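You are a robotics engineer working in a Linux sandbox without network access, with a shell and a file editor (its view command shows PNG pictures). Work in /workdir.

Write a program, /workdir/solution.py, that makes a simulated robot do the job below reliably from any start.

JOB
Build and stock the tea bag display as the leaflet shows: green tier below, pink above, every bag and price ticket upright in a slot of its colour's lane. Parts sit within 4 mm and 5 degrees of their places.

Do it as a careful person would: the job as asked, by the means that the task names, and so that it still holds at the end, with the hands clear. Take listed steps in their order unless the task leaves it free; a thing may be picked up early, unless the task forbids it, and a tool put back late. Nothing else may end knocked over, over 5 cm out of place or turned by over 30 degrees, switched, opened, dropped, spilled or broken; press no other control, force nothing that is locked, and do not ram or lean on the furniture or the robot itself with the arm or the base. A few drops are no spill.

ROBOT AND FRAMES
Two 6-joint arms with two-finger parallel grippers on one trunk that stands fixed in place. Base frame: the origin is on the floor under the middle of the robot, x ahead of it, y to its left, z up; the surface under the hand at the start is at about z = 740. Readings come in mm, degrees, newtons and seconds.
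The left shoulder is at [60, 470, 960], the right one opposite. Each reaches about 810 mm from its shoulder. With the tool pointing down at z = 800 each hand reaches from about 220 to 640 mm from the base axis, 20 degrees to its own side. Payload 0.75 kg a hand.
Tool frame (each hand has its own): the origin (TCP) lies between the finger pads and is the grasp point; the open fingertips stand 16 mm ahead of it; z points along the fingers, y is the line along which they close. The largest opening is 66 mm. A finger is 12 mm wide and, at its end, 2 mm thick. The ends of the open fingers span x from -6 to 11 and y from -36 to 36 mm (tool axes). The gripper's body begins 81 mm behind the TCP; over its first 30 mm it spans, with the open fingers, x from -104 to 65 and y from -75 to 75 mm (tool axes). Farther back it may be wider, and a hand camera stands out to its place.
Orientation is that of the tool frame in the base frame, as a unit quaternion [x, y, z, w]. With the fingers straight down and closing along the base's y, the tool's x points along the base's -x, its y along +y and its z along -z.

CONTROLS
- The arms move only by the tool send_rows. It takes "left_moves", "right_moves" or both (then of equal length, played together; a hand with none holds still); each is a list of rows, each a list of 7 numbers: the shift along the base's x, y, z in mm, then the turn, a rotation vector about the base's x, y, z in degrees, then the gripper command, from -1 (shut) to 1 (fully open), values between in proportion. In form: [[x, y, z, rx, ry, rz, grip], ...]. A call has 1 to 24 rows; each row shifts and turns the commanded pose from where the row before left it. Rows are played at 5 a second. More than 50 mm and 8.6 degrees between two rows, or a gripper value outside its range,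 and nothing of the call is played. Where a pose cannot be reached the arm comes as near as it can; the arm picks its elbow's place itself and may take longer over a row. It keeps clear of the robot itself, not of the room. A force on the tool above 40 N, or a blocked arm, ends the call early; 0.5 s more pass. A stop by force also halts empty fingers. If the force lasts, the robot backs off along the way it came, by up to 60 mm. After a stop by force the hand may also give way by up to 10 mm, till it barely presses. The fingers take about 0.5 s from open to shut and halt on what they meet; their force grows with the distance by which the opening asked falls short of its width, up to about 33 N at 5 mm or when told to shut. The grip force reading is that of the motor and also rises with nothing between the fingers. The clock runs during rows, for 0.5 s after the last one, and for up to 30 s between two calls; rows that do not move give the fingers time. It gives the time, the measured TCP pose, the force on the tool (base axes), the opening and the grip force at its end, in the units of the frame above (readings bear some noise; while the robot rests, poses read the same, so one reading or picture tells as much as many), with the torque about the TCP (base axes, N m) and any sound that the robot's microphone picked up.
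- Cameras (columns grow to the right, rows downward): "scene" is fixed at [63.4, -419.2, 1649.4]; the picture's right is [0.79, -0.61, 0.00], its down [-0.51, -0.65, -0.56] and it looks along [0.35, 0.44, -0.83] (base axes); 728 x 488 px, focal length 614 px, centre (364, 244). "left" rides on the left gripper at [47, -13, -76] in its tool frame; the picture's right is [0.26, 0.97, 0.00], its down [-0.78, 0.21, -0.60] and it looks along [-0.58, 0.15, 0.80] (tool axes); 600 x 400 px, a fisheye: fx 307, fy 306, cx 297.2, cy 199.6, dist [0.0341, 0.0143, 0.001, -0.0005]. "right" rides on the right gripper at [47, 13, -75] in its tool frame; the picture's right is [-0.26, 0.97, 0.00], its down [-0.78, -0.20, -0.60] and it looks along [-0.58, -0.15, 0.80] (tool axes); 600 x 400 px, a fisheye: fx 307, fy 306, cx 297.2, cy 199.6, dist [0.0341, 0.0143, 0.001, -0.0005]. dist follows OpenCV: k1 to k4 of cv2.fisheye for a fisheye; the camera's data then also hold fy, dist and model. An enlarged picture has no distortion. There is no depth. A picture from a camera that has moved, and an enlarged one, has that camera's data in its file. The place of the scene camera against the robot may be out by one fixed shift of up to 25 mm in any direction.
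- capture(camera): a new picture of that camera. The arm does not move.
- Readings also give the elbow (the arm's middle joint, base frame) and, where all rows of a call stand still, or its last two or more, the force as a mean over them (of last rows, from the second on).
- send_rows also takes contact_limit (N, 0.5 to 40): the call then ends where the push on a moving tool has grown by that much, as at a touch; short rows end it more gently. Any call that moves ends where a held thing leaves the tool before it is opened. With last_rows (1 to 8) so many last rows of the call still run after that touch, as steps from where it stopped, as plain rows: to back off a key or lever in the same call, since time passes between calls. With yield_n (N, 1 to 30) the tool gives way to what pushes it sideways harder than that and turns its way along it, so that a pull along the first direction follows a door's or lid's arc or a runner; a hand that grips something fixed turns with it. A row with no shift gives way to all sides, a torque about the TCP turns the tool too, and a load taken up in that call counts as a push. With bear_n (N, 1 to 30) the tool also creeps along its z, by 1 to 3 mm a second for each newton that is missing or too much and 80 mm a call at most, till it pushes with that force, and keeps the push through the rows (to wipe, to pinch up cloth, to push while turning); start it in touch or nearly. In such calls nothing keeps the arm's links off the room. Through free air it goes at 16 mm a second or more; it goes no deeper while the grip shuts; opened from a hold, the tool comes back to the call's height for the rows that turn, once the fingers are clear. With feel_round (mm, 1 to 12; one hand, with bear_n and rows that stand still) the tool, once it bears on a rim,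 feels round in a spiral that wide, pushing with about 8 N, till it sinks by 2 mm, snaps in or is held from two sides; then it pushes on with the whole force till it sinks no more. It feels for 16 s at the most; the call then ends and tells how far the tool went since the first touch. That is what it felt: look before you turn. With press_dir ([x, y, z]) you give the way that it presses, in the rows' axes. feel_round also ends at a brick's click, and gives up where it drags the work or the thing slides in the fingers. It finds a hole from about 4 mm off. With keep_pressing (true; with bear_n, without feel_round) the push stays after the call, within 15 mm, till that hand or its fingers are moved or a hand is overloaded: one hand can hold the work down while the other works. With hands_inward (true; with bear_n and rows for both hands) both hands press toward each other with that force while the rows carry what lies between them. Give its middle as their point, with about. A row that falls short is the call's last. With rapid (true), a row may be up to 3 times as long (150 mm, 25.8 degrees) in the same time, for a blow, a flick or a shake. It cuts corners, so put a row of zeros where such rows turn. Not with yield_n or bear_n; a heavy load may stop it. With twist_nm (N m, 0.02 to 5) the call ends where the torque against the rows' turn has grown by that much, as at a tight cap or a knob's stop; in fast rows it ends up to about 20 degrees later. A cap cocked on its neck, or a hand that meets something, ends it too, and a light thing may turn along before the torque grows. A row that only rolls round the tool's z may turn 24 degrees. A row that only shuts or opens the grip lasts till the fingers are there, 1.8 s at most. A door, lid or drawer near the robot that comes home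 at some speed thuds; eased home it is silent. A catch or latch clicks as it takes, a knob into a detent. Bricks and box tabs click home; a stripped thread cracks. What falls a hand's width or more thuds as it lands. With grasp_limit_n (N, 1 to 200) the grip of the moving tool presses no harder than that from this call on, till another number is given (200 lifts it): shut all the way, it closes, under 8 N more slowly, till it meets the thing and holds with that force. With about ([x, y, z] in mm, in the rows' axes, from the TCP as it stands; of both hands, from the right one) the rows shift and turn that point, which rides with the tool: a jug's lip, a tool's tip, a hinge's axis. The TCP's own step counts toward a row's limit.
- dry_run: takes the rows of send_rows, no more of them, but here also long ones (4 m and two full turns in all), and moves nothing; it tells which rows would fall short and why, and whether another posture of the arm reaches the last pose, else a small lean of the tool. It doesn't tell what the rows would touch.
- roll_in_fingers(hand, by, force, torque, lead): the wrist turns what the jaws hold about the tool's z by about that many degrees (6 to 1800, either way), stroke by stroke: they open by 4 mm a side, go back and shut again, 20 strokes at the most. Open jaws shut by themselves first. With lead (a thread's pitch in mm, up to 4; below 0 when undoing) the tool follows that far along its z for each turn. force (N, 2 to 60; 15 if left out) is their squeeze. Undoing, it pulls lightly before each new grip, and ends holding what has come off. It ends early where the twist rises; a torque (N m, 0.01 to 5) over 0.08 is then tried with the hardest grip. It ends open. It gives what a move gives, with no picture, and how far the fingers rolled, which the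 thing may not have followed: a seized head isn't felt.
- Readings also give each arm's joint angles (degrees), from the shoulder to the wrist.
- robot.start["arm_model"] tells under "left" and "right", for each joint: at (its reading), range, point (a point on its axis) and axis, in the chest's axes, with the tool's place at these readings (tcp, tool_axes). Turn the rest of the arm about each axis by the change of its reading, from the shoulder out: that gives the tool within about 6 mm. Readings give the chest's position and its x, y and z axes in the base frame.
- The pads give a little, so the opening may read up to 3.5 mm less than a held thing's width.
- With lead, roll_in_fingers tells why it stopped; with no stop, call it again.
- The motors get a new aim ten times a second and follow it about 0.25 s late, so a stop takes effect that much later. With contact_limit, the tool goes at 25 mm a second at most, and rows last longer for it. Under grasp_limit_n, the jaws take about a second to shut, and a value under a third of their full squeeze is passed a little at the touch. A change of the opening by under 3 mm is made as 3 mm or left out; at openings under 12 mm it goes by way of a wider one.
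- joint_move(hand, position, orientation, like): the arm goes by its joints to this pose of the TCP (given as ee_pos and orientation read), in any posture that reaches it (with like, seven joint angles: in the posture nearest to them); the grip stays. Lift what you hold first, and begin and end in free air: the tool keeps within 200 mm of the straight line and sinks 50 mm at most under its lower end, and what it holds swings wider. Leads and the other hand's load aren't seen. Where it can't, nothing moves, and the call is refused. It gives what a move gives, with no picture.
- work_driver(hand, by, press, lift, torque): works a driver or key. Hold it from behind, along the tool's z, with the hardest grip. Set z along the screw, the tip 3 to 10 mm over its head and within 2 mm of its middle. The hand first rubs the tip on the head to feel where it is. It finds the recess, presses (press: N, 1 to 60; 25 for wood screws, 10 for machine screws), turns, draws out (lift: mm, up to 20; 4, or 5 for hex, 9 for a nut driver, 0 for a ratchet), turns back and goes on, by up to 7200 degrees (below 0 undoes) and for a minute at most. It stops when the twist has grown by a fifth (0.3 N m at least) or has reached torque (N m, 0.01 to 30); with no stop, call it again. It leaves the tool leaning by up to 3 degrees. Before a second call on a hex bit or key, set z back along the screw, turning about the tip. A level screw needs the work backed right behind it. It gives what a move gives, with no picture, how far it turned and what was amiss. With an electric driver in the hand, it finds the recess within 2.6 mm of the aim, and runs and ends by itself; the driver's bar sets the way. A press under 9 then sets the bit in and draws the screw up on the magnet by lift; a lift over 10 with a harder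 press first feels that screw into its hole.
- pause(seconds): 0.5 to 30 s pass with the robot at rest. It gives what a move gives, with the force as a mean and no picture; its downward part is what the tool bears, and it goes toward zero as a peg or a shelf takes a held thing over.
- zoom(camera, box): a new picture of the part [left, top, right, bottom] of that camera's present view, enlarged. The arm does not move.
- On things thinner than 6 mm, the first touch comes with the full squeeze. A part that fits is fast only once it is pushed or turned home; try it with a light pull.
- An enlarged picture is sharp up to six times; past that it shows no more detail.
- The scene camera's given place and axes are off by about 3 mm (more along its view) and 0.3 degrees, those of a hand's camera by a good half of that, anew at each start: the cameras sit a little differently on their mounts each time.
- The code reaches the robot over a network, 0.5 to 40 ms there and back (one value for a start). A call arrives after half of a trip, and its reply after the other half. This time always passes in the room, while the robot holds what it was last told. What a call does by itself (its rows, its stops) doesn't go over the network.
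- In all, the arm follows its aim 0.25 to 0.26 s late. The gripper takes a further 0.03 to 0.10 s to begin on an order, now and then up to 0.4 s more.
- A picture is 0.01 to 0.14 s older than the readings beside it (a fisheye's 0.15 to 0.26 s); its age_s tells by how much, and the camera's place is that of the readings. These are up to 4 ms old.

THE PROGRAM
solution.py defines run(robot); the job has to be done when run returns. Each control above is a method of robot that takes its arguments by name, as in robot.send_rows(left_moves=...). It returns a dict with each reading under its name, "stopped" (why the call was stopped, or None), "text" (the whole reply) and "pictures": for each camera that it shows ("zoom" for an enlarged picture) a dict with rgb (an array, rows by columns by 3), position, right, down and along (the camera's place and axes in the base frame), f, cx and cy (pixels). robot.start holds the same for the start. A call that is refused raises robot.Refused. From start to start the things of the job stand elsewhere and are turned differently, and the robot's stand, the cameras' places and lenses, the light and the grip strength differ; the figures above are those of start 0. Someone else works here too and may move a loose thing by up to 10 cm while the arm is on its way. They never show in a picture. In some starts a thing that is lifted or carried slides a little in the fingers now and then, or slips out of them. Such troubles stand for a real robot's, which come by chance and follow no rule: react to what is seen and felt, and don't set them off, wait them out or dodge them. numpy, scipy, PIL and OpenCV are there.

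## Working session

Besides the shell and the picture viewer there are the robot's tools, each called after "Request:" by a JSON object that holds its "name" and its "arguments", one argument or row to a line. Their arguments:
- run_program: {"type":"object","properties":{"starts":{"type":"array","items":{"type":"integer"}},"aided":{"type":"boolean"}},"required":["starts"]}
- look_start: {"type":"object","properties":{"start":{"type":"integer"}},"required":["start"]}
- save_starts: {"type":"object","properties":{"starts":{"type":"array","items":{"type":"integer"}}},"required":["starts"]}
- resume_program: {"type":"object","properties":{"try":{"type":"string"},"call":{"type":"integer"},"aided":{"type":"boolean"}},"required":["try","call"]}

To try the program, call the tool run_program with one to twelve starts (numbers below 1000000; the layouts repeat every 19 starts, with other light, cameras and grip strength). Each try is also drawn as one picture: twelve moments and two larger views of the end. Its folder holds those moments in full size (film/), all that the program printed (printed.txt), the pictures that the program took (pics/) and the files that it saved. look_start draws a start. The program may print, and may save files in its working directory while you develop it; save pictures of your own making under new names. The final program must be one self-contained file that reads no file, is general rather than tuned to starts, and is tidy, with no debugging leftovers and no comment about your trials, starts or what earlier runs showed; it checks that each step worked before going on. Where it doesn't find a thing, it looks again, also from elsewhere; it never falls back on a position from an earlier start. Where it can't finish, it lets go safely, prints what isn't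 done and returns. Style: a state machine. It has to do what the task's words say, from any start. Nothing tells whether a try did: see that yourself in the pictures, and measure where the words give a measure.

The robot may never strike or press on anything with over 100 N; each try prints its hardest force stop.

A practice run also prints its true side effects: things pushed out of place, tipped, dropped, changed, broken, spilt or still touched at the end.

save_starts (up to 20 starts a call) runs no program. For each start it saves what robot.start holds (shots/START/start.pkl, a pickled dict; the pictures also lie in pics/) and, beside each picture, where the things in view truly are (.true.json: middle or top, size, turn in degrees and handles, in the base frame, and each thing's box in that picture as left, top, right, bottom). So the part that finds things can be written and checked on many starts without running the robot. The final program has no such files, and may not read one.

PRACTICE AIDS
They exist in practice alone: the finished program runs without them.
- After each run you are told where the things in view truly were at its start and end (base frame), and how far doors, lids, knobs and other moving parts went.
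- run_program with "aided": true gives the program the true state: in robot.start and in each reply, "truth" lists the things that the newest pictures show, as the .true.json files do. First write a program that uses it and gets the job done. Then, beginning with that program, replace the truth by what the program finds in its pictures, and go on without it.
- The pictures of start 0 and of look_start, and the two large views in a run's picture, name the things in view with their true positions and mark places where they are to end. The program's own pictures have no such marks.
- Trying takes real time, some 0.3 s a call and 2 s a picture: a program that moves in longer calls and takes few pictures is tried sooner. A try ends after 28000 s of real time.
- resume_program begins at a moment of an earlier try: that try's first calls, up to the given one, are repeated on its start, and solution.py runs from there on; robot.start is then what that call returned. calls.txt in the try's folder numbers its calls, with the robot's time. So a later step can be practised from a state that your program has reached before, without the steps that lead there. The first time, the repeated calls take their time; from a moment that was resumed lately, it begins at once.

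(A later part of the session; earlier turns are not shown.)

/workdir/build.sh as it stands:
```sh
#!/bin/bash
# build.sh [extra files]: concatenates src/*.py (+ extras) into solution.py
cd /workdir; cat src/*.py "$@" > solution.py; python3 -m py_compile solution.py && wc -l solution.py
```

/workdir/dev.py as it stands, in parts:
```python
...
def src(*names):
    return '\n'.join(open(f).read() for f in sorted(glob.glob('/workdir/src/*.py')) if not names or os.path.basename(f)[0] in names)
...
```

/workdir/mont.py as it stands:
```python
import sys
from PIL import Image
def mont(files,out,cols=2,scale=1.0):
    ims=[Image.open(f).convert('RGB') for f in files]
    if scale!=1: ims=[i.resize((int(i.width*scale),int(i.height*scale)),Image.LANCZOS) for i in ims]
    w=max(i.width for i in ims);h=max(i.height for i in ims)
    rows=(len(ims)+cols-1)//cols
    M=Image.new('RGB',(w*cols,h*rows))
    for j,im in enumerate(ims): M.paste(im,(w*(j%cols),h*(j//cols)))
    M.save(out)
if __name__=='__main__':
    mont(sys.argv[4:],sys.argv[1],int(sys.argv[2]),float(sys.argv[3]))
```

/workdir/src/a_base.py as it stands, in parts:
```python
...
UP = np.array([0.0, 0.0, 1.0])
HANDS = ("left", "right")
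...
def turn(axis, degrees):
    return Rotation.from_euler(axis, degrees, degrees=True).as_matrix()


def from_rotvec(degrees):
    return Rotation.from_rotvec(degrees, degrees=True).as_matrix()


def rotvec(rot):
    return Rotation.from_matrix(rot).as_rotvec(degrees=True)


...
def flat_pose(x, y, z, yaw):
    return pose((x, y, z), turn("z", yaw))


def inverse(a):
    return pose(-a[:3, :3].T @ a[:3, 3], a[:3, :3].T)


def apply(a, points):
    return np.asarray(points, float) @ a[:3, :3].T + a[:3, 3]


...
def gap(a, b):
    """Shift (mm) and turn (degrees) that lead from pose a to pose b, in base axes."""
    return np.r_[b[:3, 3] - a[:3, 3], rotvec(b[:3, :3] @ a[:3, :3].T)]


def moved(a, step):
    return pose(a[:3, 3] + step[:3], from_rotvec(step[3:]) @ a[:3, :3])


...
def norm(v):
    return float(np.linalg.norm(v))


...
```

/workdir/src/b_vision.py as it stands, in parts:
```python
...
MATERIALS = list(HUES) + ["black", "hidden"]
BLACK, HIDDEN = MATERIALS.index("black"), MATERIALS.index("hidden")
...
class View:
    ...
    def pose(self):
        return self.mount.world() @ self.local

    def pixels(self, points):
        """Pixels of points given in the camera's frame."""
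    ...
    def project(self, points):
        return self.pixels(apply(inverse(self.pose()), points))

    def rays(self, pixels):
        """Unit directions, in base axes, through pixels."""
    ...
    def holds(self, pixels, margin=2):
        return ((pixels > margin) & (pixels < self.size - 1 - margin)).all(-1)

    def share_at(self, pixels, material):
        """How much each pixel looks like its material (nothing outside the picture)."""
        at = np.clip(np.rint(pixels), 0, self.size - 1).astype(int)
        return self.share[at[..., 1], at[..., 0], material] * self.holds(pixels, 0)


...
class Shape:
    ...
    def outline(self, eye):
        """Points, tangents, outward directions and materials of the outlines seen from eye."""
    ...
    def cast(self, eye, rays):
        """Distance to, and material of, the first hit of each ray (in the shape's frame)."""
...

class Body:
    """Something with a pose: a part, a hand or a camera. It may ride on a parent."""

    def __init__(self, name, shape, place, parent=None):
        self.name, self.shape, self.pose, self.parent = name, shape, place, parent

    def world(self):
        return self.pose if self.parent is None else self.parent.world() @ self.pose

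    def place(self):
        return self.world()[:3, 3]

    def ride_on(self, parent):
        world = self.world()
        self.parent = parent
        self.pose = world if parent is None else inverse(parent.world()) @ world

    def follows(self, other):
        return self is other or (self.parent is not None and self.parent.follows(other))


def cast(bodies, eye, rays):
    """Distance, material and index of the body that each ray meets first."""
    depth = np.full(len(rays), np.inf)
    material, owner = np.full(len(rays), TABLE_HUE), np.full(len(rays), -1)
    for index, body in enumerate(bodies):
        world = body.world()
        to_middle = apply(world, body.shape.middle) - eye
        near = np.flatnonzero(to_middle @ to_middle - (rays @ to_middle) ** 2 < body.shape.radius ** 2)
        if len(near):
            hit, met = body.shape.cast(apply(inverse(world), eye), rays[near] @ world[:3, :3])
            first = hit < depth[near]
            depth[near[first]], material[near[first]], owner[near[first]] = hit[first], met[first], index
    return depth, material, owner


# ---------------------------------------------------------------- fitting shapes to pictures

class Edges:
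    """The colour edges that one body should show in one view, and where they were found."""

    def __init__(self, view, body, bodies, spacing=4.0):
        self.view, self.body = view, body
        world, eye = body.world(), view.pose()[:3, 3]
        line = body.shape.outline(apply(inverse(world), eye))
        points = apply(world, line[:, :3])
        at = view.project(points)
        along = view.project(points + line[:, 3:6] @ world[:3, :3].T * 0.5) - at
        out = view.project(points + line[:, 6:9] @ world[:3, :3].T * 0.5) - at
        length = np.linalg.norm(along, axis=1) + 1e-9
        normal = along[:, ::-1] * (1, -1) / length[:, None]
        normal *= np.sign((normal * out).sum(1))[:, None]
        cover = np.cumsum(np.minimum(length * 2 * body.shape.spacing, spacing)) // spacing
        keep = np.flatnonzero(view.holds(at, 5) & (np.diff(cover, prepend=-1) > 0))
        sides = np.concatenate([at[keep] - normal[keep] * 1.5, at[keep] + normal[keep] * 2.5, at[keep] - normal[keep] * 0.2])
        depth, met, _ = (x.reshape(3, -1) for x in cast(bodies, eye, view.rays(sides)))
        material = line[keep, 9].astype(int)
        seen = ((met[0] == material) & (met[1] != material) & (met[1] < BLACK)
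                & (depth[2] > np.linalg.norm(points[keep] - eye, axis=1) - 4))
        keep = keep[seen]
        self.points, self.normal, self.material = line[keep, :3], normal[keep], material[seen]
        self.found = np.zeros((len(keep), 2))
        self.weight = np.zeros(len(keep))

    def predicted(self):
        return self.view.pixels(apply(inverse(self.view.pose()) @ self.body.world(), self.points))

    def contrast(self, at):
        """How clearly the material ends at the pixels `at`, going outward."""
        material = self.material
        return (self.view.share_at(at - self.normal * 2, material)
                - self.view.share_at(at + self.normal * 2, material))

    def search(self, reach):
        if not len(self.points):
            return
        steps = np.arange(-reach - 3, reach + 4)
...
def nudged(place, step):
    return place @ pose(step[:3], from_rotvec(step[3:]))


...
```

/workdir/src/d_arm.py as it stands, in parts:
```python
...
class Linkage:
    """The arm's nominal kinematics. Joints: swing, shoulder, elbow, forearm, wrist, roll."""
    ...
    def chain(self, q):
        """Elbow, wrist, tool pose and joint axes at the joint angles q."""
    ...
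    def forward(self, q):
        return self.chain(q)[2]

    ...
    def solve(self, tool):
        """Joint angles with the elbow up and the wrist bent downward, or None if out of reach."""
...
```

View /workdir/pics/a.png

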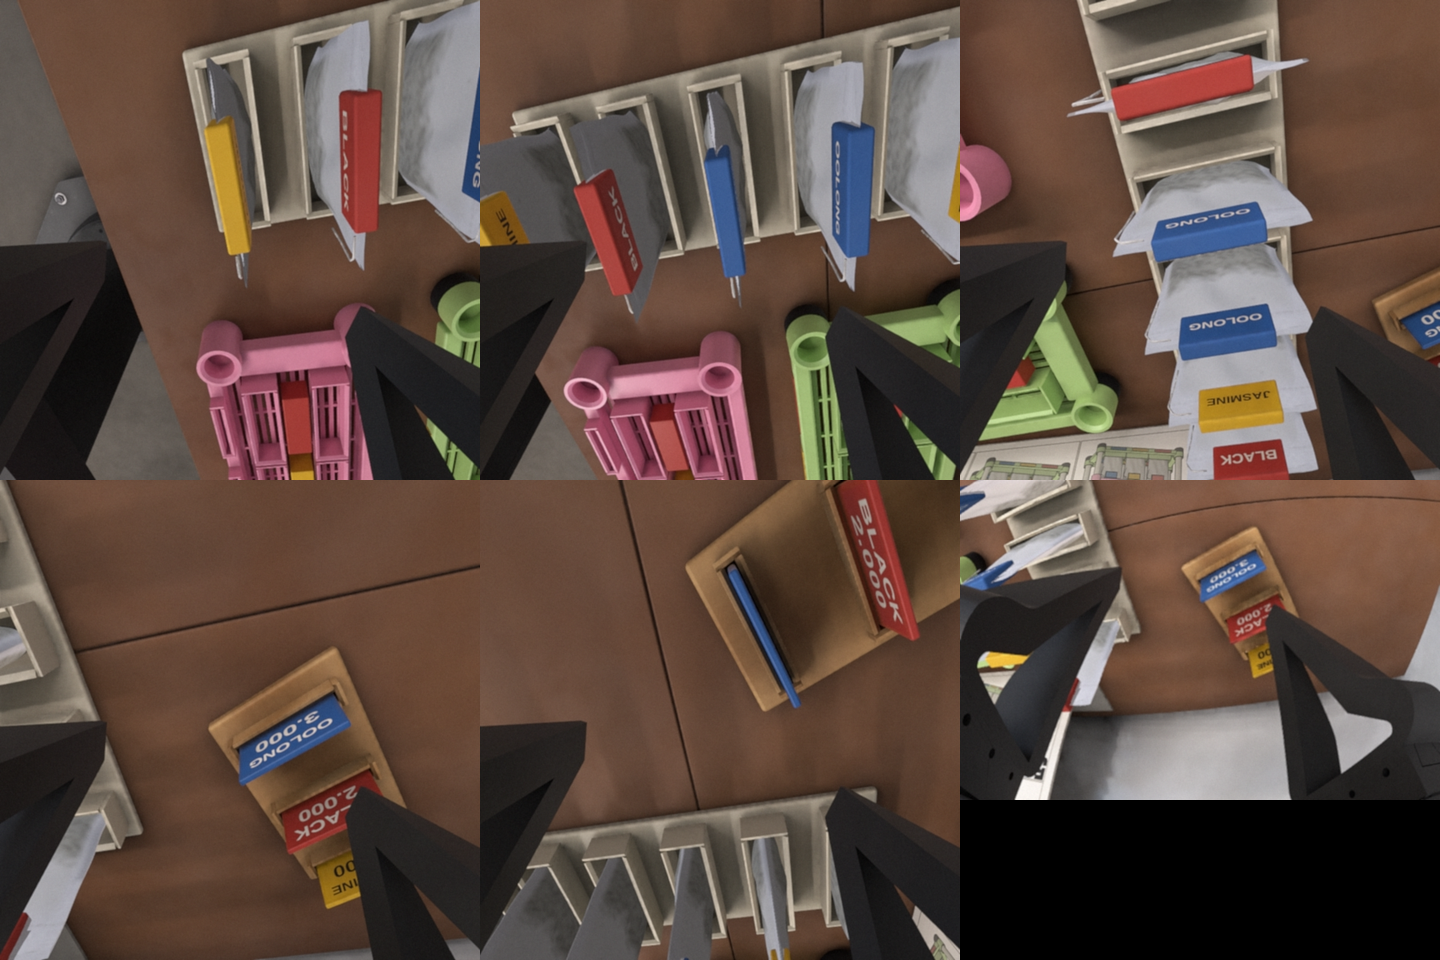

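View /workdir/pics/b.png

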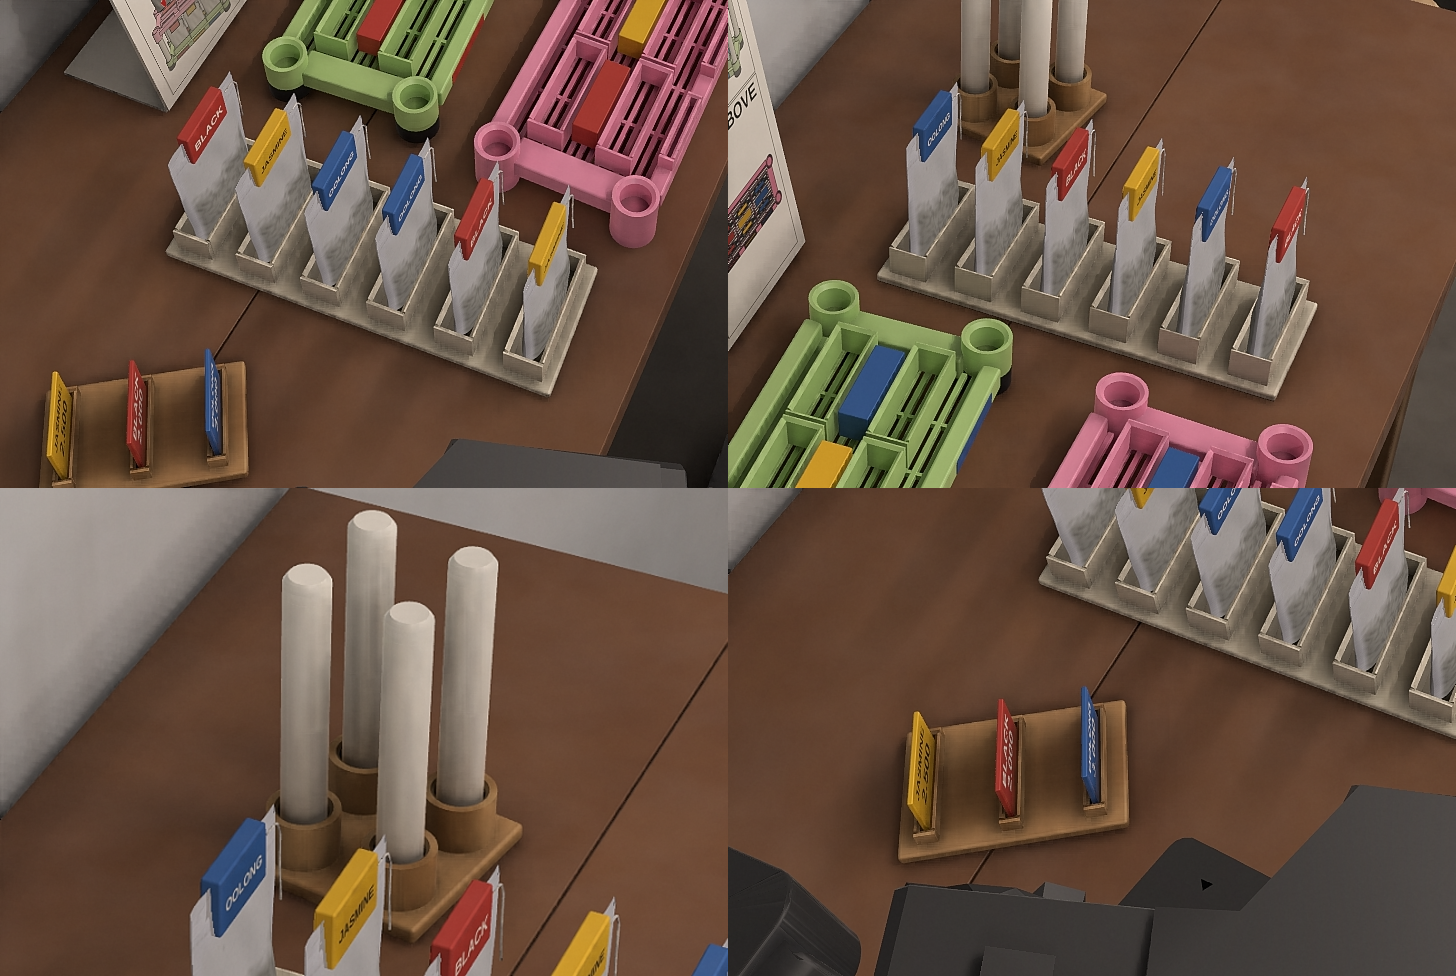

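```bash
cd /workdir && cat > t_cal.py <<'E'
from dev import *
exec(src())
np.set_printoptions(suppress=True,linewidth=200)
for f in sys.argv[1:]:
  out,st=pickle.load(open(f,'rb'))
  for h in HANDS:
    L=Linkage(st,h); D=[o for o in out if o[0]==h and o[4][0]>0.6*o[4][1] and o[4][0]>60]
    print(f,h,len(D),'of',len([o for o in out if o[0]==h]))
    def model(x,o,use):
        R=o[1]; q=L.solve(R); el,wr,T,ax=L.chain(q); piv=np.array([L.shoulder,L.shoulder,el,wr,wr,wr])
        # gravity torques from lumped masses
        ms=[(0.8,(L.shoulder+el)/2,2),(0.9,(el+wr)/2,4),(0.5,wr+T[:3,2]*30,5),(0.7,wr+T[:3,2]*90-T[:3,0]*10,6)]
        tau=np.zeros(6)
        for m,p,n in ms: tau[:n]+=(np.cross(p-piv[:n],-UP*m*9.81)*ax[:n]).sum(1)/1000
        dq=x[:6]+use[0]*x[6:12]*tau+use[1]*x[12:18]*np.tanh(tau/0.03)+use[2]*x[30:36]*np.radians(q-[45,20,70,0,80,45])
        return moved(nudged(R@inverse(T)@L.forward(q+dq),x[18:24]),np.r_[x[24:27],0,0,0]+use[3]*np.r_[0,0,0,x[27:30]])
    sig=np.r_[[3]*6,[.5,.5,.5,2,2,2],[.5]*6,[1.6]*3,[.17]*3,[1]*3,[.3]*3,[1]*6]
    for use in ([0,0,0,0],[1,0,0,0],[1,1,0,0],[1,1,1,0]):
        def res(x):
            r=[]
            for o in D:
                d=inverse(o[2])@model(x,o,use); e=np.r_[d[:3,3],rotvec(d[:3,:3])]
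                C=np.linalg.inv(o[3]+np.eye(6)*1e-6)+np.diag([.3]*3+[.1]*3)**2
                r.append(np.linalg.solve(np.linalg.cholesky(C),e))
            return np.concatenate(r+[x/sig])
        s=least_squares(res,np.zeros(36),loss='soft_l1',x_scale=sig); x=s.x
        E=np.array([gap(o[2],model(x,o,use)) for o in D])
        print(use,'cost',round(s.cost,1),'rms',np.sqrt((E**2).mean(0)).round(2),'med',np.median(abs(E),0).round(2))
        print('    off',x[:6].round(2),'flex',x[6:12].round(2),'lash',x[12:18].round(2),'gain',x[30:].round(2),'\n    mount',x[18:24].round(2),'base',x[24:27].round(1))
E
python3 t_cal.py runs/006_start0/err.pkl runs/006_start2/err.pkl
```

```text
runs/006_start0/err.pkl left 25 of 25
[0, 0, 0, 0] cost 38.3 rms [0.4  0.42 0.57 0.15 0.11 0.1 ] med [0.25 0.21 0.35 0.08 0.06 0.08]
    off [-0.12  0.33 -0.7   0.18 -0.19  2.3 ] flex [-0.  0.  0.  0. -0.  0.] lash [-0. -0.  0. -0. -0.  0.] gain [0. 0. 0. 0. 0. 0.] 
    mount [ 0.67  0.47 -1.21 -0.04  0.04 -0.01] base [-4.1  0.3 -0.8]
[1, 0, 0, 0] cost 34.1 rms [0.4  0.4  0.56 0.13 0.1  0.1 ] med [0.23 0.13 0.31 0.08 0.04 0.07]
    off [-0.13  0.23 -0.6   0.25 -0.2   2.27] flex [-0.   -0.    0.02  0.43 -0.35 -0.51] lash [-0.  0. -0.  0. -0.  0.] gain [0. 0. 0. 0. 0. 0.] 
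    mount [ 0.62  0.42 -0.93 -0.03  0.02 -0.01] base [-3.8 -0.1 -0.6]
[1, 1, 0, 0] cost 33.6 rms [0.4  0.41 0.55 0.14 0.09 0.1 ] med [0.23 0.16 0.29 0.08 0.05 0.06]
    off [-0.13  0.2  -0.57  0.25 -0.2   2.28] flex [ 0.   -0.    0.02  0.6  -0.36 -0.  ] lash [ 0.    0.01 -0.02 -0.03  0.   -0.04] gain [0. 0. 0. 0. 0. 0.] 
    mount [ 0.63  0.42 -0.92 -0.03  0.02 -0.01] base [-3.7 -0.1 -0.7]
[1, 1, 1, 0] cost 30.7 rms [0.41 0.4  0.53 0.13 0.11 0.07] med [0.22 0.19 0.34 0.08 0.06 0.06]
    off [-0.07  0.56 -0.54  0.21 -0.23  2.34] flex [-0.   -0.06  0.05  0.88 -0.21 -0.08] lash [ 0.    0.02 -0.01 -0.03 -0.   -0.02] gain [ 0.06  0.39 -0.05  0.17  0.02 -0.05] 
    mount [ 0.52  0.43 -0.68 -0.01  0.03 -0.01] base [-3.  -0.3 -0.9]
runs/006_start0/err.pkl right 25 of 25
[0, 0, 0, 0] cost 91.0 rms [0.62 0.55 1.32 0.16 0.25 0.15] med [0.39 0.38 0.68 0.14 0.17 0.08]
    off [ 1.81  0.61 -0.22 -5.14 -2.45  5.69] flex [-0.  0.  0.  0.  0.  0.] lash [ 0. -0.  0. -0. -0.  0.] gain [0. 0. 0. 0. 0. 0.] 
    mount [ 2.88  0.55 -3.5   0.34  0.22  0.01] base [-6.2  0.5 -0.2]
[1, 0, 0, 0] cost 83.5 rms [0.61 0.54 1.23 0.16 0.26 0.15] med [0.31 0.31 0.73 0.14 0.19 0.08]
    off [ 1.85  0.31 -0.39 -5.06 -2.43  5.72] flex [ 0.   -0.    0.11  0.9  -0.31  0.02] lash [-0. -0. -0.  0.  0. -0.] gain [0. 0. 0. 0. 0. 0.] 
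    mount [ 2.85  0.54 -2.13  0.33  0.15  0.01] base [-5.1  1.4  0.2]
[1, 1, 0, 0] cost 82.7 rms [0.61 0.54 1.23 0.16 0.25 0.15] med [0.33 0.28 0.72 0.14 0.17 0.08]
    off [ 1.89  0.36 -0.42 -5.07 -2.45  5.76] flex [ 0.   -0.01  0.11  0.69 -0.37  0.09] lash [ 0.    0.01 -0.01  0.04  0.05 -0.  ] gain [0. 0. 0. 0. 0. 0.] 
    mount [ 2.83  0.58 -2.2   0.32  0.14  0.01] base [-5.   1.   0.3]
[1, 1, 1, 0] cost 77.7 rms [0.57 0.55 1.17 0.15 0.24 0.12] med [0.17 0.39 0.7  0.15 0.14 0.07]
    off [ 1.91  0.92 -0.74 -5.09 -2.41  5.71] flex [ 0.   -0.08  0.2   1.3  -1.03  0.15] lash [-0.    0.02 -0.02  0.06  0.1   0.09] gain [-0.03  0.35 -0.17  0.28 -0.48 -0.1 ] 
    mount [ 2.67  0.49 -1.66  0.27  0.08  0.01] base [-4.9  1.3 -0. ]
runs/006_start2/err.pkl left 24 of 25
[0, 0, 0, 0] cost 69.0 rms [0.5  0.66 0.72 0.19 0.23 0.17] med [0.4  0.42 0.41 0.1  0.17 0.07]
    off [ 1.02  0.26  0.12 -2.95 -0.47  0.64] flex [ 0.  0.  0.  0.  0. -0.] lash [ 0. -0. -0. -0. -0. -0.] gain [0. 0. 0. 0. 0. 0.] 
    mount [ 0.89 -0.19 -0.47 -0.18  0.03 -0.  ] base [ 0.1 -1.3 -1.1]
[1, 0, 0, 0] cost 63.6 rms [0.44 0.66 0.7  0.19 0.2  0.16] med [0.35 0.43 0.43 0.11 0.15 0.1 ]
    off [ 1.03  0.56 -0.68 -2.92 -0.56  0.68] flex [ 0.   -0.02  0.14  0.37  0.62 -1.83] lash [ 0. -0.  0. -0. -0. -0.] gain [0. 0. 0. 0. 0. 0.] 
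    mount [ 0.79 -0.21  0.57 -0.19  0.   -0.  ] base [-0.2 -0.6  0. ]
[1, 1, 0, 0] cost 61.6 rms [0.44 0.67 0.71 0.19 0.19 0.16] med [0.33 0.41 0.45 0.1  0.14 0.07]
    off [ 1.05  0.52 -0.74 -2.93 -0.56  0.7 ] flex [-0.   -0.02  0.16  0.65  0.86 -0.09] lash [ 0.    0.01 -0.02 -0.07 -0.08 -0.09] gain [0. 0. 0. 0. 0. 0.] 
    mount [ 0.82 -0.24  0.55 -0.18  0.02 -0.  ] base [-0.1 -0.5  0. ]
[1, 1, 1, 0] cost 54.3 rms [0.31 0.53 0.72 0.19 0.16 0.14] med [0.26 0.28 0.53 0.11 0.12 0.06]
    off [ 1.1   1.02  0.39 -2.94 -0.77  0.67] flex [-0.   -0.07 -0.07  0.55  2.32 -0.14] lash [-0.    0.03  0.01 -0.05 -0.07 -0.09] gain [-0.28  0.15 -0.1  -0.09  0.67 -0.07] 
    mount [ 0.96 -0.03 -0.26 -0.16  0.03 -0.  ] base [-0.3 -0.6  0.2]
runs/006_start2/err.pkl right 25 of 25
[0, 0, 0, 0] cost 44.2 rms [0.38 0.53 0.45 0.11 0.12 0.14] med [0.33 0.27 0.37 0.07 0.07 0.06]
    off [-0.24  0.39 -0.46  0.76 -2.16  2.77] flex [ 0. -0. -0.  0. -0.  0.] lash [-0. -0.  0.  0.  0.  0.] gain [0. 0. 0. 0. 0. 0.] 
    mount [-0.67 -0.26 -1.17 -0.07  0.1   0.01] base [-9.   0.2  0. ]
[1, 0, 0, 0] cost 42.4 rms [0.41 0.51 0.44 0.11 0.11 0.13] med [0.32 0.27 0.3  0.09 0.07 0.06]
    off [-0.22  0.27 -0.39  0.79 -2.13  2.78] flex [ 0.    0.    0.01  0.31 -0.21  0.5 ] lash [-0. -0. -0. -0.  0. -0.] gain [0. 0. 0. 0. 0. 0.] 
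    mount [-0.67 -0.27 -0.99 -0.07  0.09  0.01] base [-8.6  0.5 -0.1]
[1, 1, 0, 0] cost 41.7 rms [0.4  0.52 0.44 0.11 0.11 0.13] med [0.33 0.23 0.31 0.07 0.07 0.05]
    off [-0.19  0.21 -0.32  0.8  -2.13  2.8 ] flex [-0.    0.01 -0.    0.78 -0.21 -0.2 ] lash [-0.    0.01 -0.01 -0.07  0.    0.07] gain [0. 0. 0. 0. 0. 0.] 
    mount [-0.67 -0.25 -0.92 -0.08  0.08  0.01] base [-8.3  0.4 -0.1]
[1, 1, 1, 0] cost 39.8 rms [0.44 0.52 0.44 0.1  0.11 0.13] med [0.3  0.26 0.35 0.07 0.06 0.04]
    off [-0.13  0.17  0.38  0.81 -2.23  2.85] flex [-0.   -0.02 -0.08  0.33 -0.33  0.03] lash [-0.    0.    0.01 -0.08 -0.    0.15] gain [ 0.09 -0.   -0.32 -0.48 -0.34 -0.  ] 
    mount [-0.56 -0.22 -0.5  -0.09  0.1   0.01] base [-7.1  0.7 -0.5]
```

```bash
cd /workdir && mkdir -p old && cp src/*.py geofit.py old/
python3 - <<'E'
s=open('/workdir/src/b_vision.py').read()
i=s.index('class Body:'); j=s.index('def cast(bodies')
s=s[:i]+'''class Body:
    """Something with an uncertain pose: a part, a hand or a camera. It may ride on a parent."""

    unknowns = 6

    def __init__(self, name, shape, place, parent=None):
        self.name, self.shape, self.pose, self.parent = name, shape, place, parent
        self.columns = None

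    def world(self):
        return self.pose if self.parent is None else self.parent.world() @ self.pose

    def place(self):
        return self.world()[:3, 3]

    def follows(self, other):
        return self is other or (self.parent is not None and self.parent.follows(other))

    def state(self):
        return self.pose

    def set_state(self, state, step):
        self.pose = state @ pose(step[:3], from_rotvec(step[3:]))

    def own_twists(self):
        """The motion (speed of the base's origin, spin) that each unknown causes."""
        world = self.world()
        axes = np.radians(world[:3, :3].T)
        return np.block([[world[:3, :3].T, np.zeros((3, 3))], [np.cross(world[:3, 3], axes), axes]]).T

    def twists(self, width):
        out = np.zeros((6, width)) if self.parent is None else self.parent.twists(width)
        out[:, self.columns] = self.own_twists()
        return out


'''+s[j:]
i=s.index('# ---------------------------------------------------------------- fitting shapes')
s=s[:i]+'''# ---------------------------------------------------------------- fitting shapes to pictures

class Edges:
    """The colour edges that one body should show in one view, and where they were found."""

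    def __init__(self, view, body, bodies, spacing=4.0):
        self.view, self.body = view, body
        world, eye = body.world(), view.pose()[:3, 3]
        line = body.shape.outline(apply(inverse(world), eye))
        points = apply(world, line[:, :3])
        at = view.project(points)
        along = view.project(points + line[:, 3:6] @ world[:3, :3].T * 0.5) - at
        out = view.project(points + line[:, 6:9] @ world[:3, :3].T * 0.5) - at
        length = np.linalg.norm(along, axis=1) + 1e-9
        normal = along[:, ::-1] * (1, -1) / length[:, None]
        normal *= np.sign((normal * out).sum(1))[:, None]
        cover = np.cumsum(np.minimum(length * 2 * body.shape.spacing, spacing)) // spacing
        keep = np.flatnonzero(view.holds(at, 5) & (np.diff(cover, prepend=-1) > 0))
        sides = np.concatenate([at[keep] + normal[keep] * offset for offset in (-1.5, 2.5, -0.2)])
        depth, met, _ = (x.reshape(3, -1) for x in cast(bodies, eye, view.rays(sides)))
        material, far = line[keep, 9].astype(int), np.linalg.norm(points[keep] - eye, axis=1)
        seen = (met[0] == material) & (met[1] != material) & (met[1] < BLACK) & (depth[2] > far - 4)
        keep = keep[seen]
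        self.points, self.normal, self.material = line[keep, :3], normal[keep], material[seen]
        self.scale = view.focal[0] / float(np.median(far[seen])) if len(keep) else 1.0
        self.found = np.zeros((len(keep), 2))
        self.weight = np.zeros(len(keep))

    def predicted(self):
        return self.view.project(apply(self.body.world(), self.points))

    def contrast(self, at):
        """How clearly the material ends at the pixels `at`, going outward."""
        return (self.view.share_at(at - self.normal * 2, self.material)
                - self.view.share_at(at + self.normal * 2, self.material))

    def search(self, millimetres):
        self.reach = reach = int(np.clip(millimetres * self.scale, 3, 40))
        steps = np.arange(-reach, reach + 1)
        at = self.predicted() + steps[:, None, None] * self.normal
        score = self.contrast(at) * (1 - 0.5 * (steps[:, None] / reach) ** 2)
        best = score.argmax(0)
        rough = at[best, np.arange(len(best))]
        fine = np.arange(-3.5, 3.6, 0.5)
        grid = (rough + fine[:, None, None] * self.normal).astype(np.float32)
        colours = cv2.remap(self.view.image, grid[..., 0], grid[..., 1], cv2.INTER_LINEAR,
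                            borderMode=cv2.BORDER_REPLICATE)
        slope = np.maximum((np.diff(colours, axis=0) * (colours[-2] - colours[1])).sum(2), 0)
        slope = np.maximum(slope - 0.4 * slope.max(0), 0) + 1e-9
        self.found = rough + ((slope * (fine[1:, None] - 0.25)).sum(0) / slope.sum(0))[:, None] * self.normal
        clear = self.view.share_at(rough + self.normal * 3.5, BLACK) < 0.6
        self.weight = (self.contrast(rough) > 0.4) * clear * 1.0

    def misses(self):
        return ((self.predicted() - self.found) * self.normal).sum(1)

    def normal_equations(self, tightness):
        """Information about, and pull on, the body's motion against the camera."""
        points = apply(self.body.world(), self.points)
        at = self.view.project(points + np.vstack([np.zeros(3), np.eye(3) * 0.01])[:, None])
        misses = ((at[0] - self.found) * self.normal).sum(1)
        slope = ((at[1:] - at[0]) * self.normal).sum(2).T / 0.01
        slope = np.hstack([slope, np.cross(points, slope)])
        weight = self.weight / (1 + (misses / (self.reach * tightness)) ** 2) ** 2 / (1.2 + (0.5 * self.scale) ** 2)
        return slope.T @ (slope * weight[:, None]), slope.T @ (weight * misses)

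    def tally(self):
        """How many points agree with the picture, of those that nothing dark hides."""
        good = (np.abs(self.misses()) < max(1.5, 0.6 * self.scale)) & (self.weight > 0)
        at = self.predicted()
        dark = np.maximum(*(self.view.share_at(at + self.normal * side, BLACK) for side in (-2, 3.5))) > 0.6
        return np.array([good.sum(), (good | ~dark).sum()])


class Belief:
    """The poses of all bodies and their joint covariance (mm, degrees): an iterated Kalman filter."""

    def __init__(self):
        self.bodies, self.cov = [], np.zeros((0, 0))

    def add(self, body, spread):
        body.columns = np.arange(body.unknowns) + len(self.cov)
        self.cov = np.pad(self.cov, (0, body.unknowns))
        self.bodies.append(body)
        self.loosen(body, spread)
        return body

    def loosen(self, body, spread):
        self.cov[body.columns, body.columns] += np.square(spread)

    def fade(self, body, keep):
        self.cov[body.columns] *= keep
        self.cov[:, body.columns] *= keep

    def put(self, body, place, parent, spread):
        body.pose, body.parent = place, parent
        self.fade(body, 0.0)
        self.loosen(body, spread)

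    def doubt(self, body, against, point):
        """Spread (mm, base axes) of a point that rides on one body, as seen from another."""
        twists = body.twists(len(self.cov)) - against.twists(len(self.cov))
        slope = twists[:3] + np.cross(twists[3:].T, point).T
        return np.sqrt(np.diag(slope @ self.cov @ slope.T))

    def solids(self):
        return [b for b in self.bodies if b.shape is not None]

    def snapshot(self):
        return [(b.state(), b.parent) for b in self.bodies], self.cov.copy()

    def restore(self, snapshot):
        states, cov = snapshot
        del self.bodies[len(states):]
        self.cov = cov.copy()
        for body, (state, parent) in zip(self.bodies, states):
            body.parent = parent
            body.set_state(state, np.zeros(body.unknowns))

    def fit(self, views, targets, reaches=(4, 2, 1), first_guess=None):
        """Lays the targets onto their edges in the views; returns each target's tally."""
        origins, width = [b.state() for b in self.bodies], len(self.cov)
        state = np.zeros(width) if first_guess is None else first_guess
        for reach in reaches:
            self._set(origins, state)
            self.edges = [Edges(view, body, self.solids()) for view in views for body in targets
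                          if view.may_show(body)]
            self.edges = [e for e in self.edges if len(e.points)]
            for edges in self.edges:
                edges.search(reach)
            for tightness in (0.6, 0.4, 0.3):
                information, pull = np.zeros((width, width)), np.zeros(width)
                for edges in self.edges:
                    twists = edges.body.twists(width) - edges.view.mount.twists(width)
                    square, slope = edges.normal_equations(tightness)
                    information += twists.T @ square @ twists
                    pull += twists.T @ slope
                used = np.flatnonzero(information.any(0))
                information = information[np.ix_(used, used)]
                gain = self.cov[:, used] @ np.linalg.inv(np.eye(len(used)) + information @ self.cov[np.ix_(used, used)])
                state = gain @ (information @ state[used] - pull[used])
                self._set(origins, state)
        self.cov = self.cov - gain @ information @ self.cov[used]
        self.cov = (self.cov + self.cov.T) / 2
        return {b: sum((e.tally() for e in self.edges if e.body is b), np.zeros(2, int)) for b in targets}

    def _set(self, origins, state):
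        for body, origin in zip(self.bodies, origins):
            body.set_state(origin, state[body.columns])

    def swing(self, view, targets, degrees):
        """A first guess for `fit`: the turn of the view's mount that lays the most edges in place."""
        edges = [e for e in (Edges(view, body, self.solids(), 9.0) for body in targets) if len(e.points)]
        camera, step = view.pose(), np.degrees(3 / view.focal[0])
        swings = np.arange(-int(degrees / step), int(degrees / step) + 1) * step
        pans = np.stack(np.meshgrid(swings, swings), -1).reshape(-1, 2)
        best, best_turn = 0.0, np.eye(3)
        for roll in np.arange(-int(degrees / 1.5), int(degrees / 1.5) + 1) * 1.5:
            turns = from_rotvec(np.column_stack([pans, np.full(len(pans), roll)]))
            score = np.zeros(len(pans))
            for e in edges:
                score += e.contrast(view.pixels(apply(inverse(camera) @ e.body.world(), e.points) @ turns)).sum(1)
            if score.max() > best:
                best, best_turn = score.max(), turns[score.argmax()]
        change = view.local @ pose(rot=best_turn) @ inverse(view.local)
        guess = np.zeros(len(self.cov))
        guess[view.mount.columns] = np.r_[change[:3, 3], rotvec(change[:3, :3])]
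        return guess


def candidates(views, marks, area, yaws, count=4, step=4.0):
    """Poses on the table where the views show the marks' materials, the best first.

    A mark is (x, y, z, materials, weight); area is (x from, x to, y from, y to).
    """
    border = int(max(np.hypot(m[0], m[1]) for m in marks) / step) + 2
    xs, ys = (np.arange(area[i] - border * step, area[i + 1] + border * step, step) for i in (0, 2))
    grid = np.stack(np.meshgrid(xs, ys, [TABLE_Z], indexing="ij"), -1)[:, :, 0]
    maps = {}
    for z, materials in {m[2:4] for m in marks}:
        shown, open_to_view = 0, 1e-3
        for view in views:
            at = view.project(grid + UP * z)
            shown = shown + sum(view.share_at(at, MATERIALS.index(m)) for m in materials)
            open_to_view = open_to_view + view.holds(at, 0) - view.share_at(at, BLACK)
        maps[z, materials] = shown / np.maximum(open_to_view, 0.7)
    rows, columns = len(xs) - 2 * border, len(ys) - 2 * border
    scores = np.zeros((len(yaws), rows, columns), np.float32)
    for score, yaw in zip(scores, yaws):
        rot = turn("z", yaw)[:2, :2]
        for x, y, z, materials, weight in marks:
            i, j = np.rint(rot @ (x, y) / step).astype(int) + border
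            score += weight * maps[z, materials][i:i + rows, j:j + columns]
    scores /= sum(max(m[4], 0) for m in marks)
    found = []
    for _ in range(count):
        k, i, j = np.unravel_index(scores.argmax(), scores.shape)
        found.append((float(scores[k, i, j]), flat_pose(xs[i + border], ys[j + border], TABLE_Z, yaws[k])))
        scores[:, max(i - 4, 0):i + 5, max(j - 4, 0):j + 5] = -1
    return found
'''
s=s.replace('''    def share_at(self''','''    def may_show(self, body):
        middle = apply(inverse(self.pose()) @ body.world(), body.shape.middle)
        corner = np.hypot(*self.size) / 2 / self.focal[0]
        half_view = corner if self.dist is not None else np.arctan(corner)
        return np.arccos(middle[2] / norm(middle)) < half_view + np.arcsin(min(body.shape.radius / norm(middle), 1))

    def share_at(self''')
open('/workdir/src/b_vision.py','w').write(s)
E
cat > exp2.py <<'E'

import pickle
D=np.diag([-1.,1,-1])
def run(robot):
    st=robot.start; log=[]
    L={h:Linkage(st,h) for h in HANDS}
    rd=lambda r,h: pose(r[h+'_ee_pos'],Rotation.from_quat(r[h+'_orientation']).as_matrix())
    def jm(h,T):
        r=robot.joint_move(hand=h,position=list(T[:3,3]),orientation=list(Rotation.from_matrix(T[:3,:3]).as_quat()))
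        log.append(dict(h=h,cmd=T,r={k:v for k,v in r.items() if k not in('pictures','truth')})); return r
    def cap(c): log[-1][c]=robot.capture(camera=c)['pictures'][c]
    for h in HANDS:
        s=L[h].sign
        r=jm(h,pose([380,-s*130,1060],turn('x',s*25)@turn('z',s*90)@D)); cap(h)
        print(r['time_s'],gap(log[-1]['cmd'],rd(r,h)).round(1))
        r=jm(h,pose([400,-s*400,1080],turn('y',-15)@turn('z',s*90)@D)); cap(h)
        r=jm(h,pose([250,-s*560,1120],D))
    cap('scene')
    print(r['text'])
    for x in (560,580,590,595,600,605,610):
        print(x,robot.dry_run(right_moves=[[x+60-250,90,-360,0,0,0,1]])['text'])
    pickle.dump((log,st),open('log.pkl','wb'))
E
./build.sh exp2.py
```

```text
645 solution.py
```

Request:
{"name": "run_program", "arguments": {
  "starts": [7],
  "aided": true
}}

```text
start 7: the program ran to its end; ended at 9 s after 18 calls; force stops 0; side effects: none; picture: runs/007_start7/film.png
truly, at the start (base frame, mm): green rack tier middle [539.0, 97.0, 761.0], turned -99.0 degrees; pink rack tier middle [353.0, 85.0, 761.0], turned -87.0 degrees; yellow-tagged tea bag middle [310.0, 355.0, 799.0], turned -96.0 degrees; red-tagged tea bag middle [356.0, 351.0, 799.0], turned -96.0 degrees; blue-tagged tea bag middle [402.0, 346.0, 799.0], turned -96.0 degrees; blue-tagged tea bag middle [448.0, 341.0, 799.0], turned -96.0 degrees; yellow-tagged tea bag middle [494.0, 337.0, 799.0], turned -96.0 degrees; red-tagged tea bag middle [539.0, 332.0, 799.0], turned -96.0 degrees; red-tagged tea bag middle [330.0, -145.0, 799.0], turned -90.0 degrees; blue-tagged tea bag middle [376.0, -145.0, 799.0], turned -90.0 degrees; yellow-tagged tea bag middle [422.0, -145.0, 799.0], turned -90.0 degrees; red-tagged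 tea bag middle [468.0, -145.0, 799.0], turned -90.0 degrees; yellow-tagged tea bag middle [514.0, -145.0, 799.0], turned -90.0 degrees; blue-tagged tea bag middle [560.0, -145.0, 799.0], turned -90.0 degrees; rack post middle [467.0, -280.0, 815.0], turned -87.0 degrees; rack post middle [515.0, -278.0, 815.0], turned -87.0 degrees
truly, at the end (base frame, mm): green rack tier middle [539.0, 97.0, 761.0], turned -99.0 degrees; pink rack tier middle [353.0, 85.0, 761.0], turned -87.0 degrees; yellow-tagged tea bag middle [310.0, 355.0, 799.0], turned -96.0 degrees; red-tagged tea bag middle [356.0, 351.0, 799.0], turned -96.0 degrees; blue-tagged tea bag middle [402.0, 346.0, 799.0], turned -96.0 degrees; blue-tagged tea bag middle [448.0, 341.0, 799.0], turned -96.0 degrees; yellow-tagged tea bag middle [494.0, 337.0, 799.0], turned -96.0 degrees; red-tagged tea bag middle [539.0, 332.0, 799.0], turned -96.0 degrees; red-tagged tea bag middle [330.0, -145.0, 799.0], turned -90.0 degrees; blue-tagged tea bag middle [376.0, -145.0, 799.0], turned -90.0 degrees; yellow-tagged tea bag middle [422.0, -145.0, 799.0], turned -90.0 degrees; red-tagged tea bag middle [468.0, -145.0, 799.0], turned -90.0 degrees; yellow-tagged tea bag middle [514.0, -145.0, 799.0], turned -90.0 degrees; blue-tagged tea bag middle [560.0, -145.0, 799.0], turned -90.0 degrees; rack post middle [467.0, -280.0, 815.0], turned -87.0 degrees; rack post middle [515.0, -278.0, 815.0], turned -87.0 degrees
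1.9 [  1.9   4.2 -19.6   2.3   2.1   0.7]
6.6 [ -0.5   2.3 -13.8  -1.6   1.6  -0.1]
time_s: 9.3
left_ee_pos: [251.5, 560.2, 1116.7]
left_orientation: [0.004, 1.0, -0.002, -0.007]
left_ft_force: [3.5, 1.4, 2.5]
left_torque: [-0.03, -0.06, -0.13]
left_opening: 66.0
left_grip_force: 0.1
left_joint angles: [-25.1, -26.2, 0.0, 104.5, -0.2, 102.6, -25.6]
left_elbow: [-12.1, 436.0, 1254.9]
right_ee_pos: [252.4, -560.4, 1117.0]
right_orientation: [-0.006, 1.0, 0.001, -0.005]
right_ft_force: [4.7, -1.3, 4.0]
right_torque: [-0.09, -0.07, 0.05]
right_opening: 66.0
right_grip_force: 0.1
right_joint angles: [-25.0, -26.2, 0.0, 104.4, -0.2, 102.4, -25.8]
right_elbow: [-11.8, -437.1, 1255.0]
chest position: [0.3, 0.1, 959.9]
chest axes: [[1.0, 0.0, 0.0], [0.0, 1.0, 0.0], [0.0, 0.0, 1.0]]
560 every row is in reach
580 every row is in reach
590 every row is in reach
595 every row is in reach
600 every row is in reach
605 right hand would fall short: row 1 (row 1: joint 2 at its end (1 is at the shoulder); short by 8.0 mm and 0.0 degrees; no clear posture reaches the last pose from here; it does with the tool turned by [0.0, -15.0, 0.0] degrees about the base axes)
610 right hand would fall short: row 1 (row 1: joint 2 at its end (1 is at the shoulder); short by 13.0 mm and 0.0 degrees; no clear posture reaches the last pose from here; it does with the tool turned by [0.0, -15.0, 0.0] degrees about the base axes)
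```

```bash
cd /workdir && ls runs/007_start7/pics/*.png | tr '\n' ' '; python3 mont.py pics/a.png 3 0.8 $(ls runs/007_start7/pics/*.png | tail -5); python3 -c "
import pickle,numpy as np
st=pickle.load(open('shots/0/start.pkl','rb')); print(st['arm_model']['right']['range'])
import json
for s in range(19):
    T=json.load(open(f'shots/{s}/pics/000_scene.true.json'))['things']; p=json.load(open(f'shots/{s}/pics/000_scene.json'))
    b=[t['centre'] for t in T if 'bag' in t['name']]; L=[x for x in b if x[1]>T[0]['centre'][1]]; R=[x for x in b if x[1]<T[0]['centre'][1]]
    f=lambda c:tuple(int(v) for v in c[:2])
    print(s,'G',f(T[0]['centre']),int(T[0]['yaw']+90),'P',f(T[1]['centre']),int(T[1]['yaw']+90),'L',f(min(L)),f(max(L)),'R',f(min(R)),f(max(R)),'post',[f(t['centre']) for t in T if 'post' in t['name']],'cam',np.round(p['position']).astype(int),int(p['f']))
"
```

```text
runs/007_start7/pics/000_left.png runs/007_start7/pics/000_right.png runs/007_start7/pics/000_scene.png runs/007_start7/pics/002_left.png runs/007_start7/pics/004_left.png runs/007_start7/pics/008_right.png runs/007_start7/pics/010_right.png runs/007_start7/pics/012_scene.png [[-175.0, 175.0], [-104.0, 70.0], [0.0, 0.0], [2.0, 178.0], [-175.0, 175.0], [-105.0, 126.0], [-175.0, 175.0]]
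0 G (539, 53) 2 P (365, 39) -1 L (355, 312) (585, 312) R (310, -192) (540, -195) post [(378, -319), (418, -294)] cam [  63 -419 1649] 614
1 G (531, -35) 5 P (352, -31) 0 L (325, 200) (555, 218) R (348, -289) (578, -284) post [(564, -415), (612, -422)] cam [ 167  559 1575] 473
2 G (538, -13) 3 P (362, -2) 4 L (333, 260) (563, 249) R (361, -252) (591, -245) post [(441, -345), (489, -345)] cam [-237 -751 1661] 670
3 G (570, -67) 1 P (409, -41) -2 L (391, 195) (621, 208) R (375, -300) (605, -294) post [(592, -436), (640, -442)] cam [  34  709 1828] 644
4 G (535, -50) 0 P (376, -46) 0 L (324, 211) (553, 184) R (309, -273) (539, -277) post [(369, -384), (414, -402)] cam [ -142 -1072  2127] 670
5 G (535, 50) 0 P (380, 49) 0 L (313, 313) (543, 300) R (309, -191) (539, -178) post [(486, -332), (533, -327)] cam [-249 -883 2130] 670
6 G (530, -40) -3 P (360, -30) -3 L (403, 197) (633, 211) R (358, -293) (588, -302) post [(520, -394), (568, -389)] cam [-294  884 2028] 670
7 G (539, 97) -9 P (353, 85) 3 L (310, 355) (539, 332) R (330, -145) (560, -145) post [(467, -280), (515, -278)] cam [  80 -671 1868] 670
8 G (535, 0) 0 P (362, -1) -6 L (350, 233) (578, 262) R (321, -232) (550, -259) post [(485, -399), (533, -397)] cam [ 257  690 1440] 443
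9 G (529, 71) 0 P (367, 70) 5 L (381, 312) (611, 299) R (327, -191) (557, -179) post [(431, -339), (478, -329)] cam [-471  970 1939] 670
10 G (584, -42) 3 P (424, -50) 0 L (384, 187) (613, 198) R (376, -308) (606, -302) post [(547, -413), (591, -433)] cam [ 222 -742 1452] 629
11 G (535, 40) 5 P (360, 28) -4 L (328, 301) (557, 292) R (298, -208) (528, -213) post [(494, -314), (542, -318)] cam [ -78  694 1844] 670
12 G (535, -50) 0 P (370, -50) 0 L (310, 178) (538, 211) R (312, -277) (542, -291) post [(372, -445), (409, -414)] cam [  41  365 1684] 532
13 G (547, 12) 3 P (374, 0) 2 L (340, 247) (570, 260) R (345, -252) (574, -227) post [(428, -372), (470, -396)] cam [ 138 -768 1364] 607
14 G (574, 63) 0 P (413, 53) 5 L (345, 295) (575, 295) R (353, -199) (583, -198) post [(627, -313), (668, -339)] cam [ -664 -1269  1802] 670
15 G (522, -110) -1 P (360, -104) 3 L (348, 122) (578, 126) R (316, -339) (545, -356) post [(544, -485), (590, -472)] cam [  25 -764 1432] 670
16 G (535, 3) -1 P (372, 0) 4 L (365, 239) (595, 233) R (328, -257) (557, -237) post [(498, -384), (539, -358)] cam [  68 -780 1831] 670
17 G (535, 100) 0 P (349, 103) -1 L (347, 347) (577, 354) R (359, -125) (589, -127) post [(382, -219), (425, -240)] cam [ 199  821 1485] 535
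18 G (539, -73) -7 P (357, -78) 0 L (332, 208) (562, 215) R (338, -313) (568, -307) post [(520, -438), (564, -458)] cam [ 144 -550 1653] 545
```

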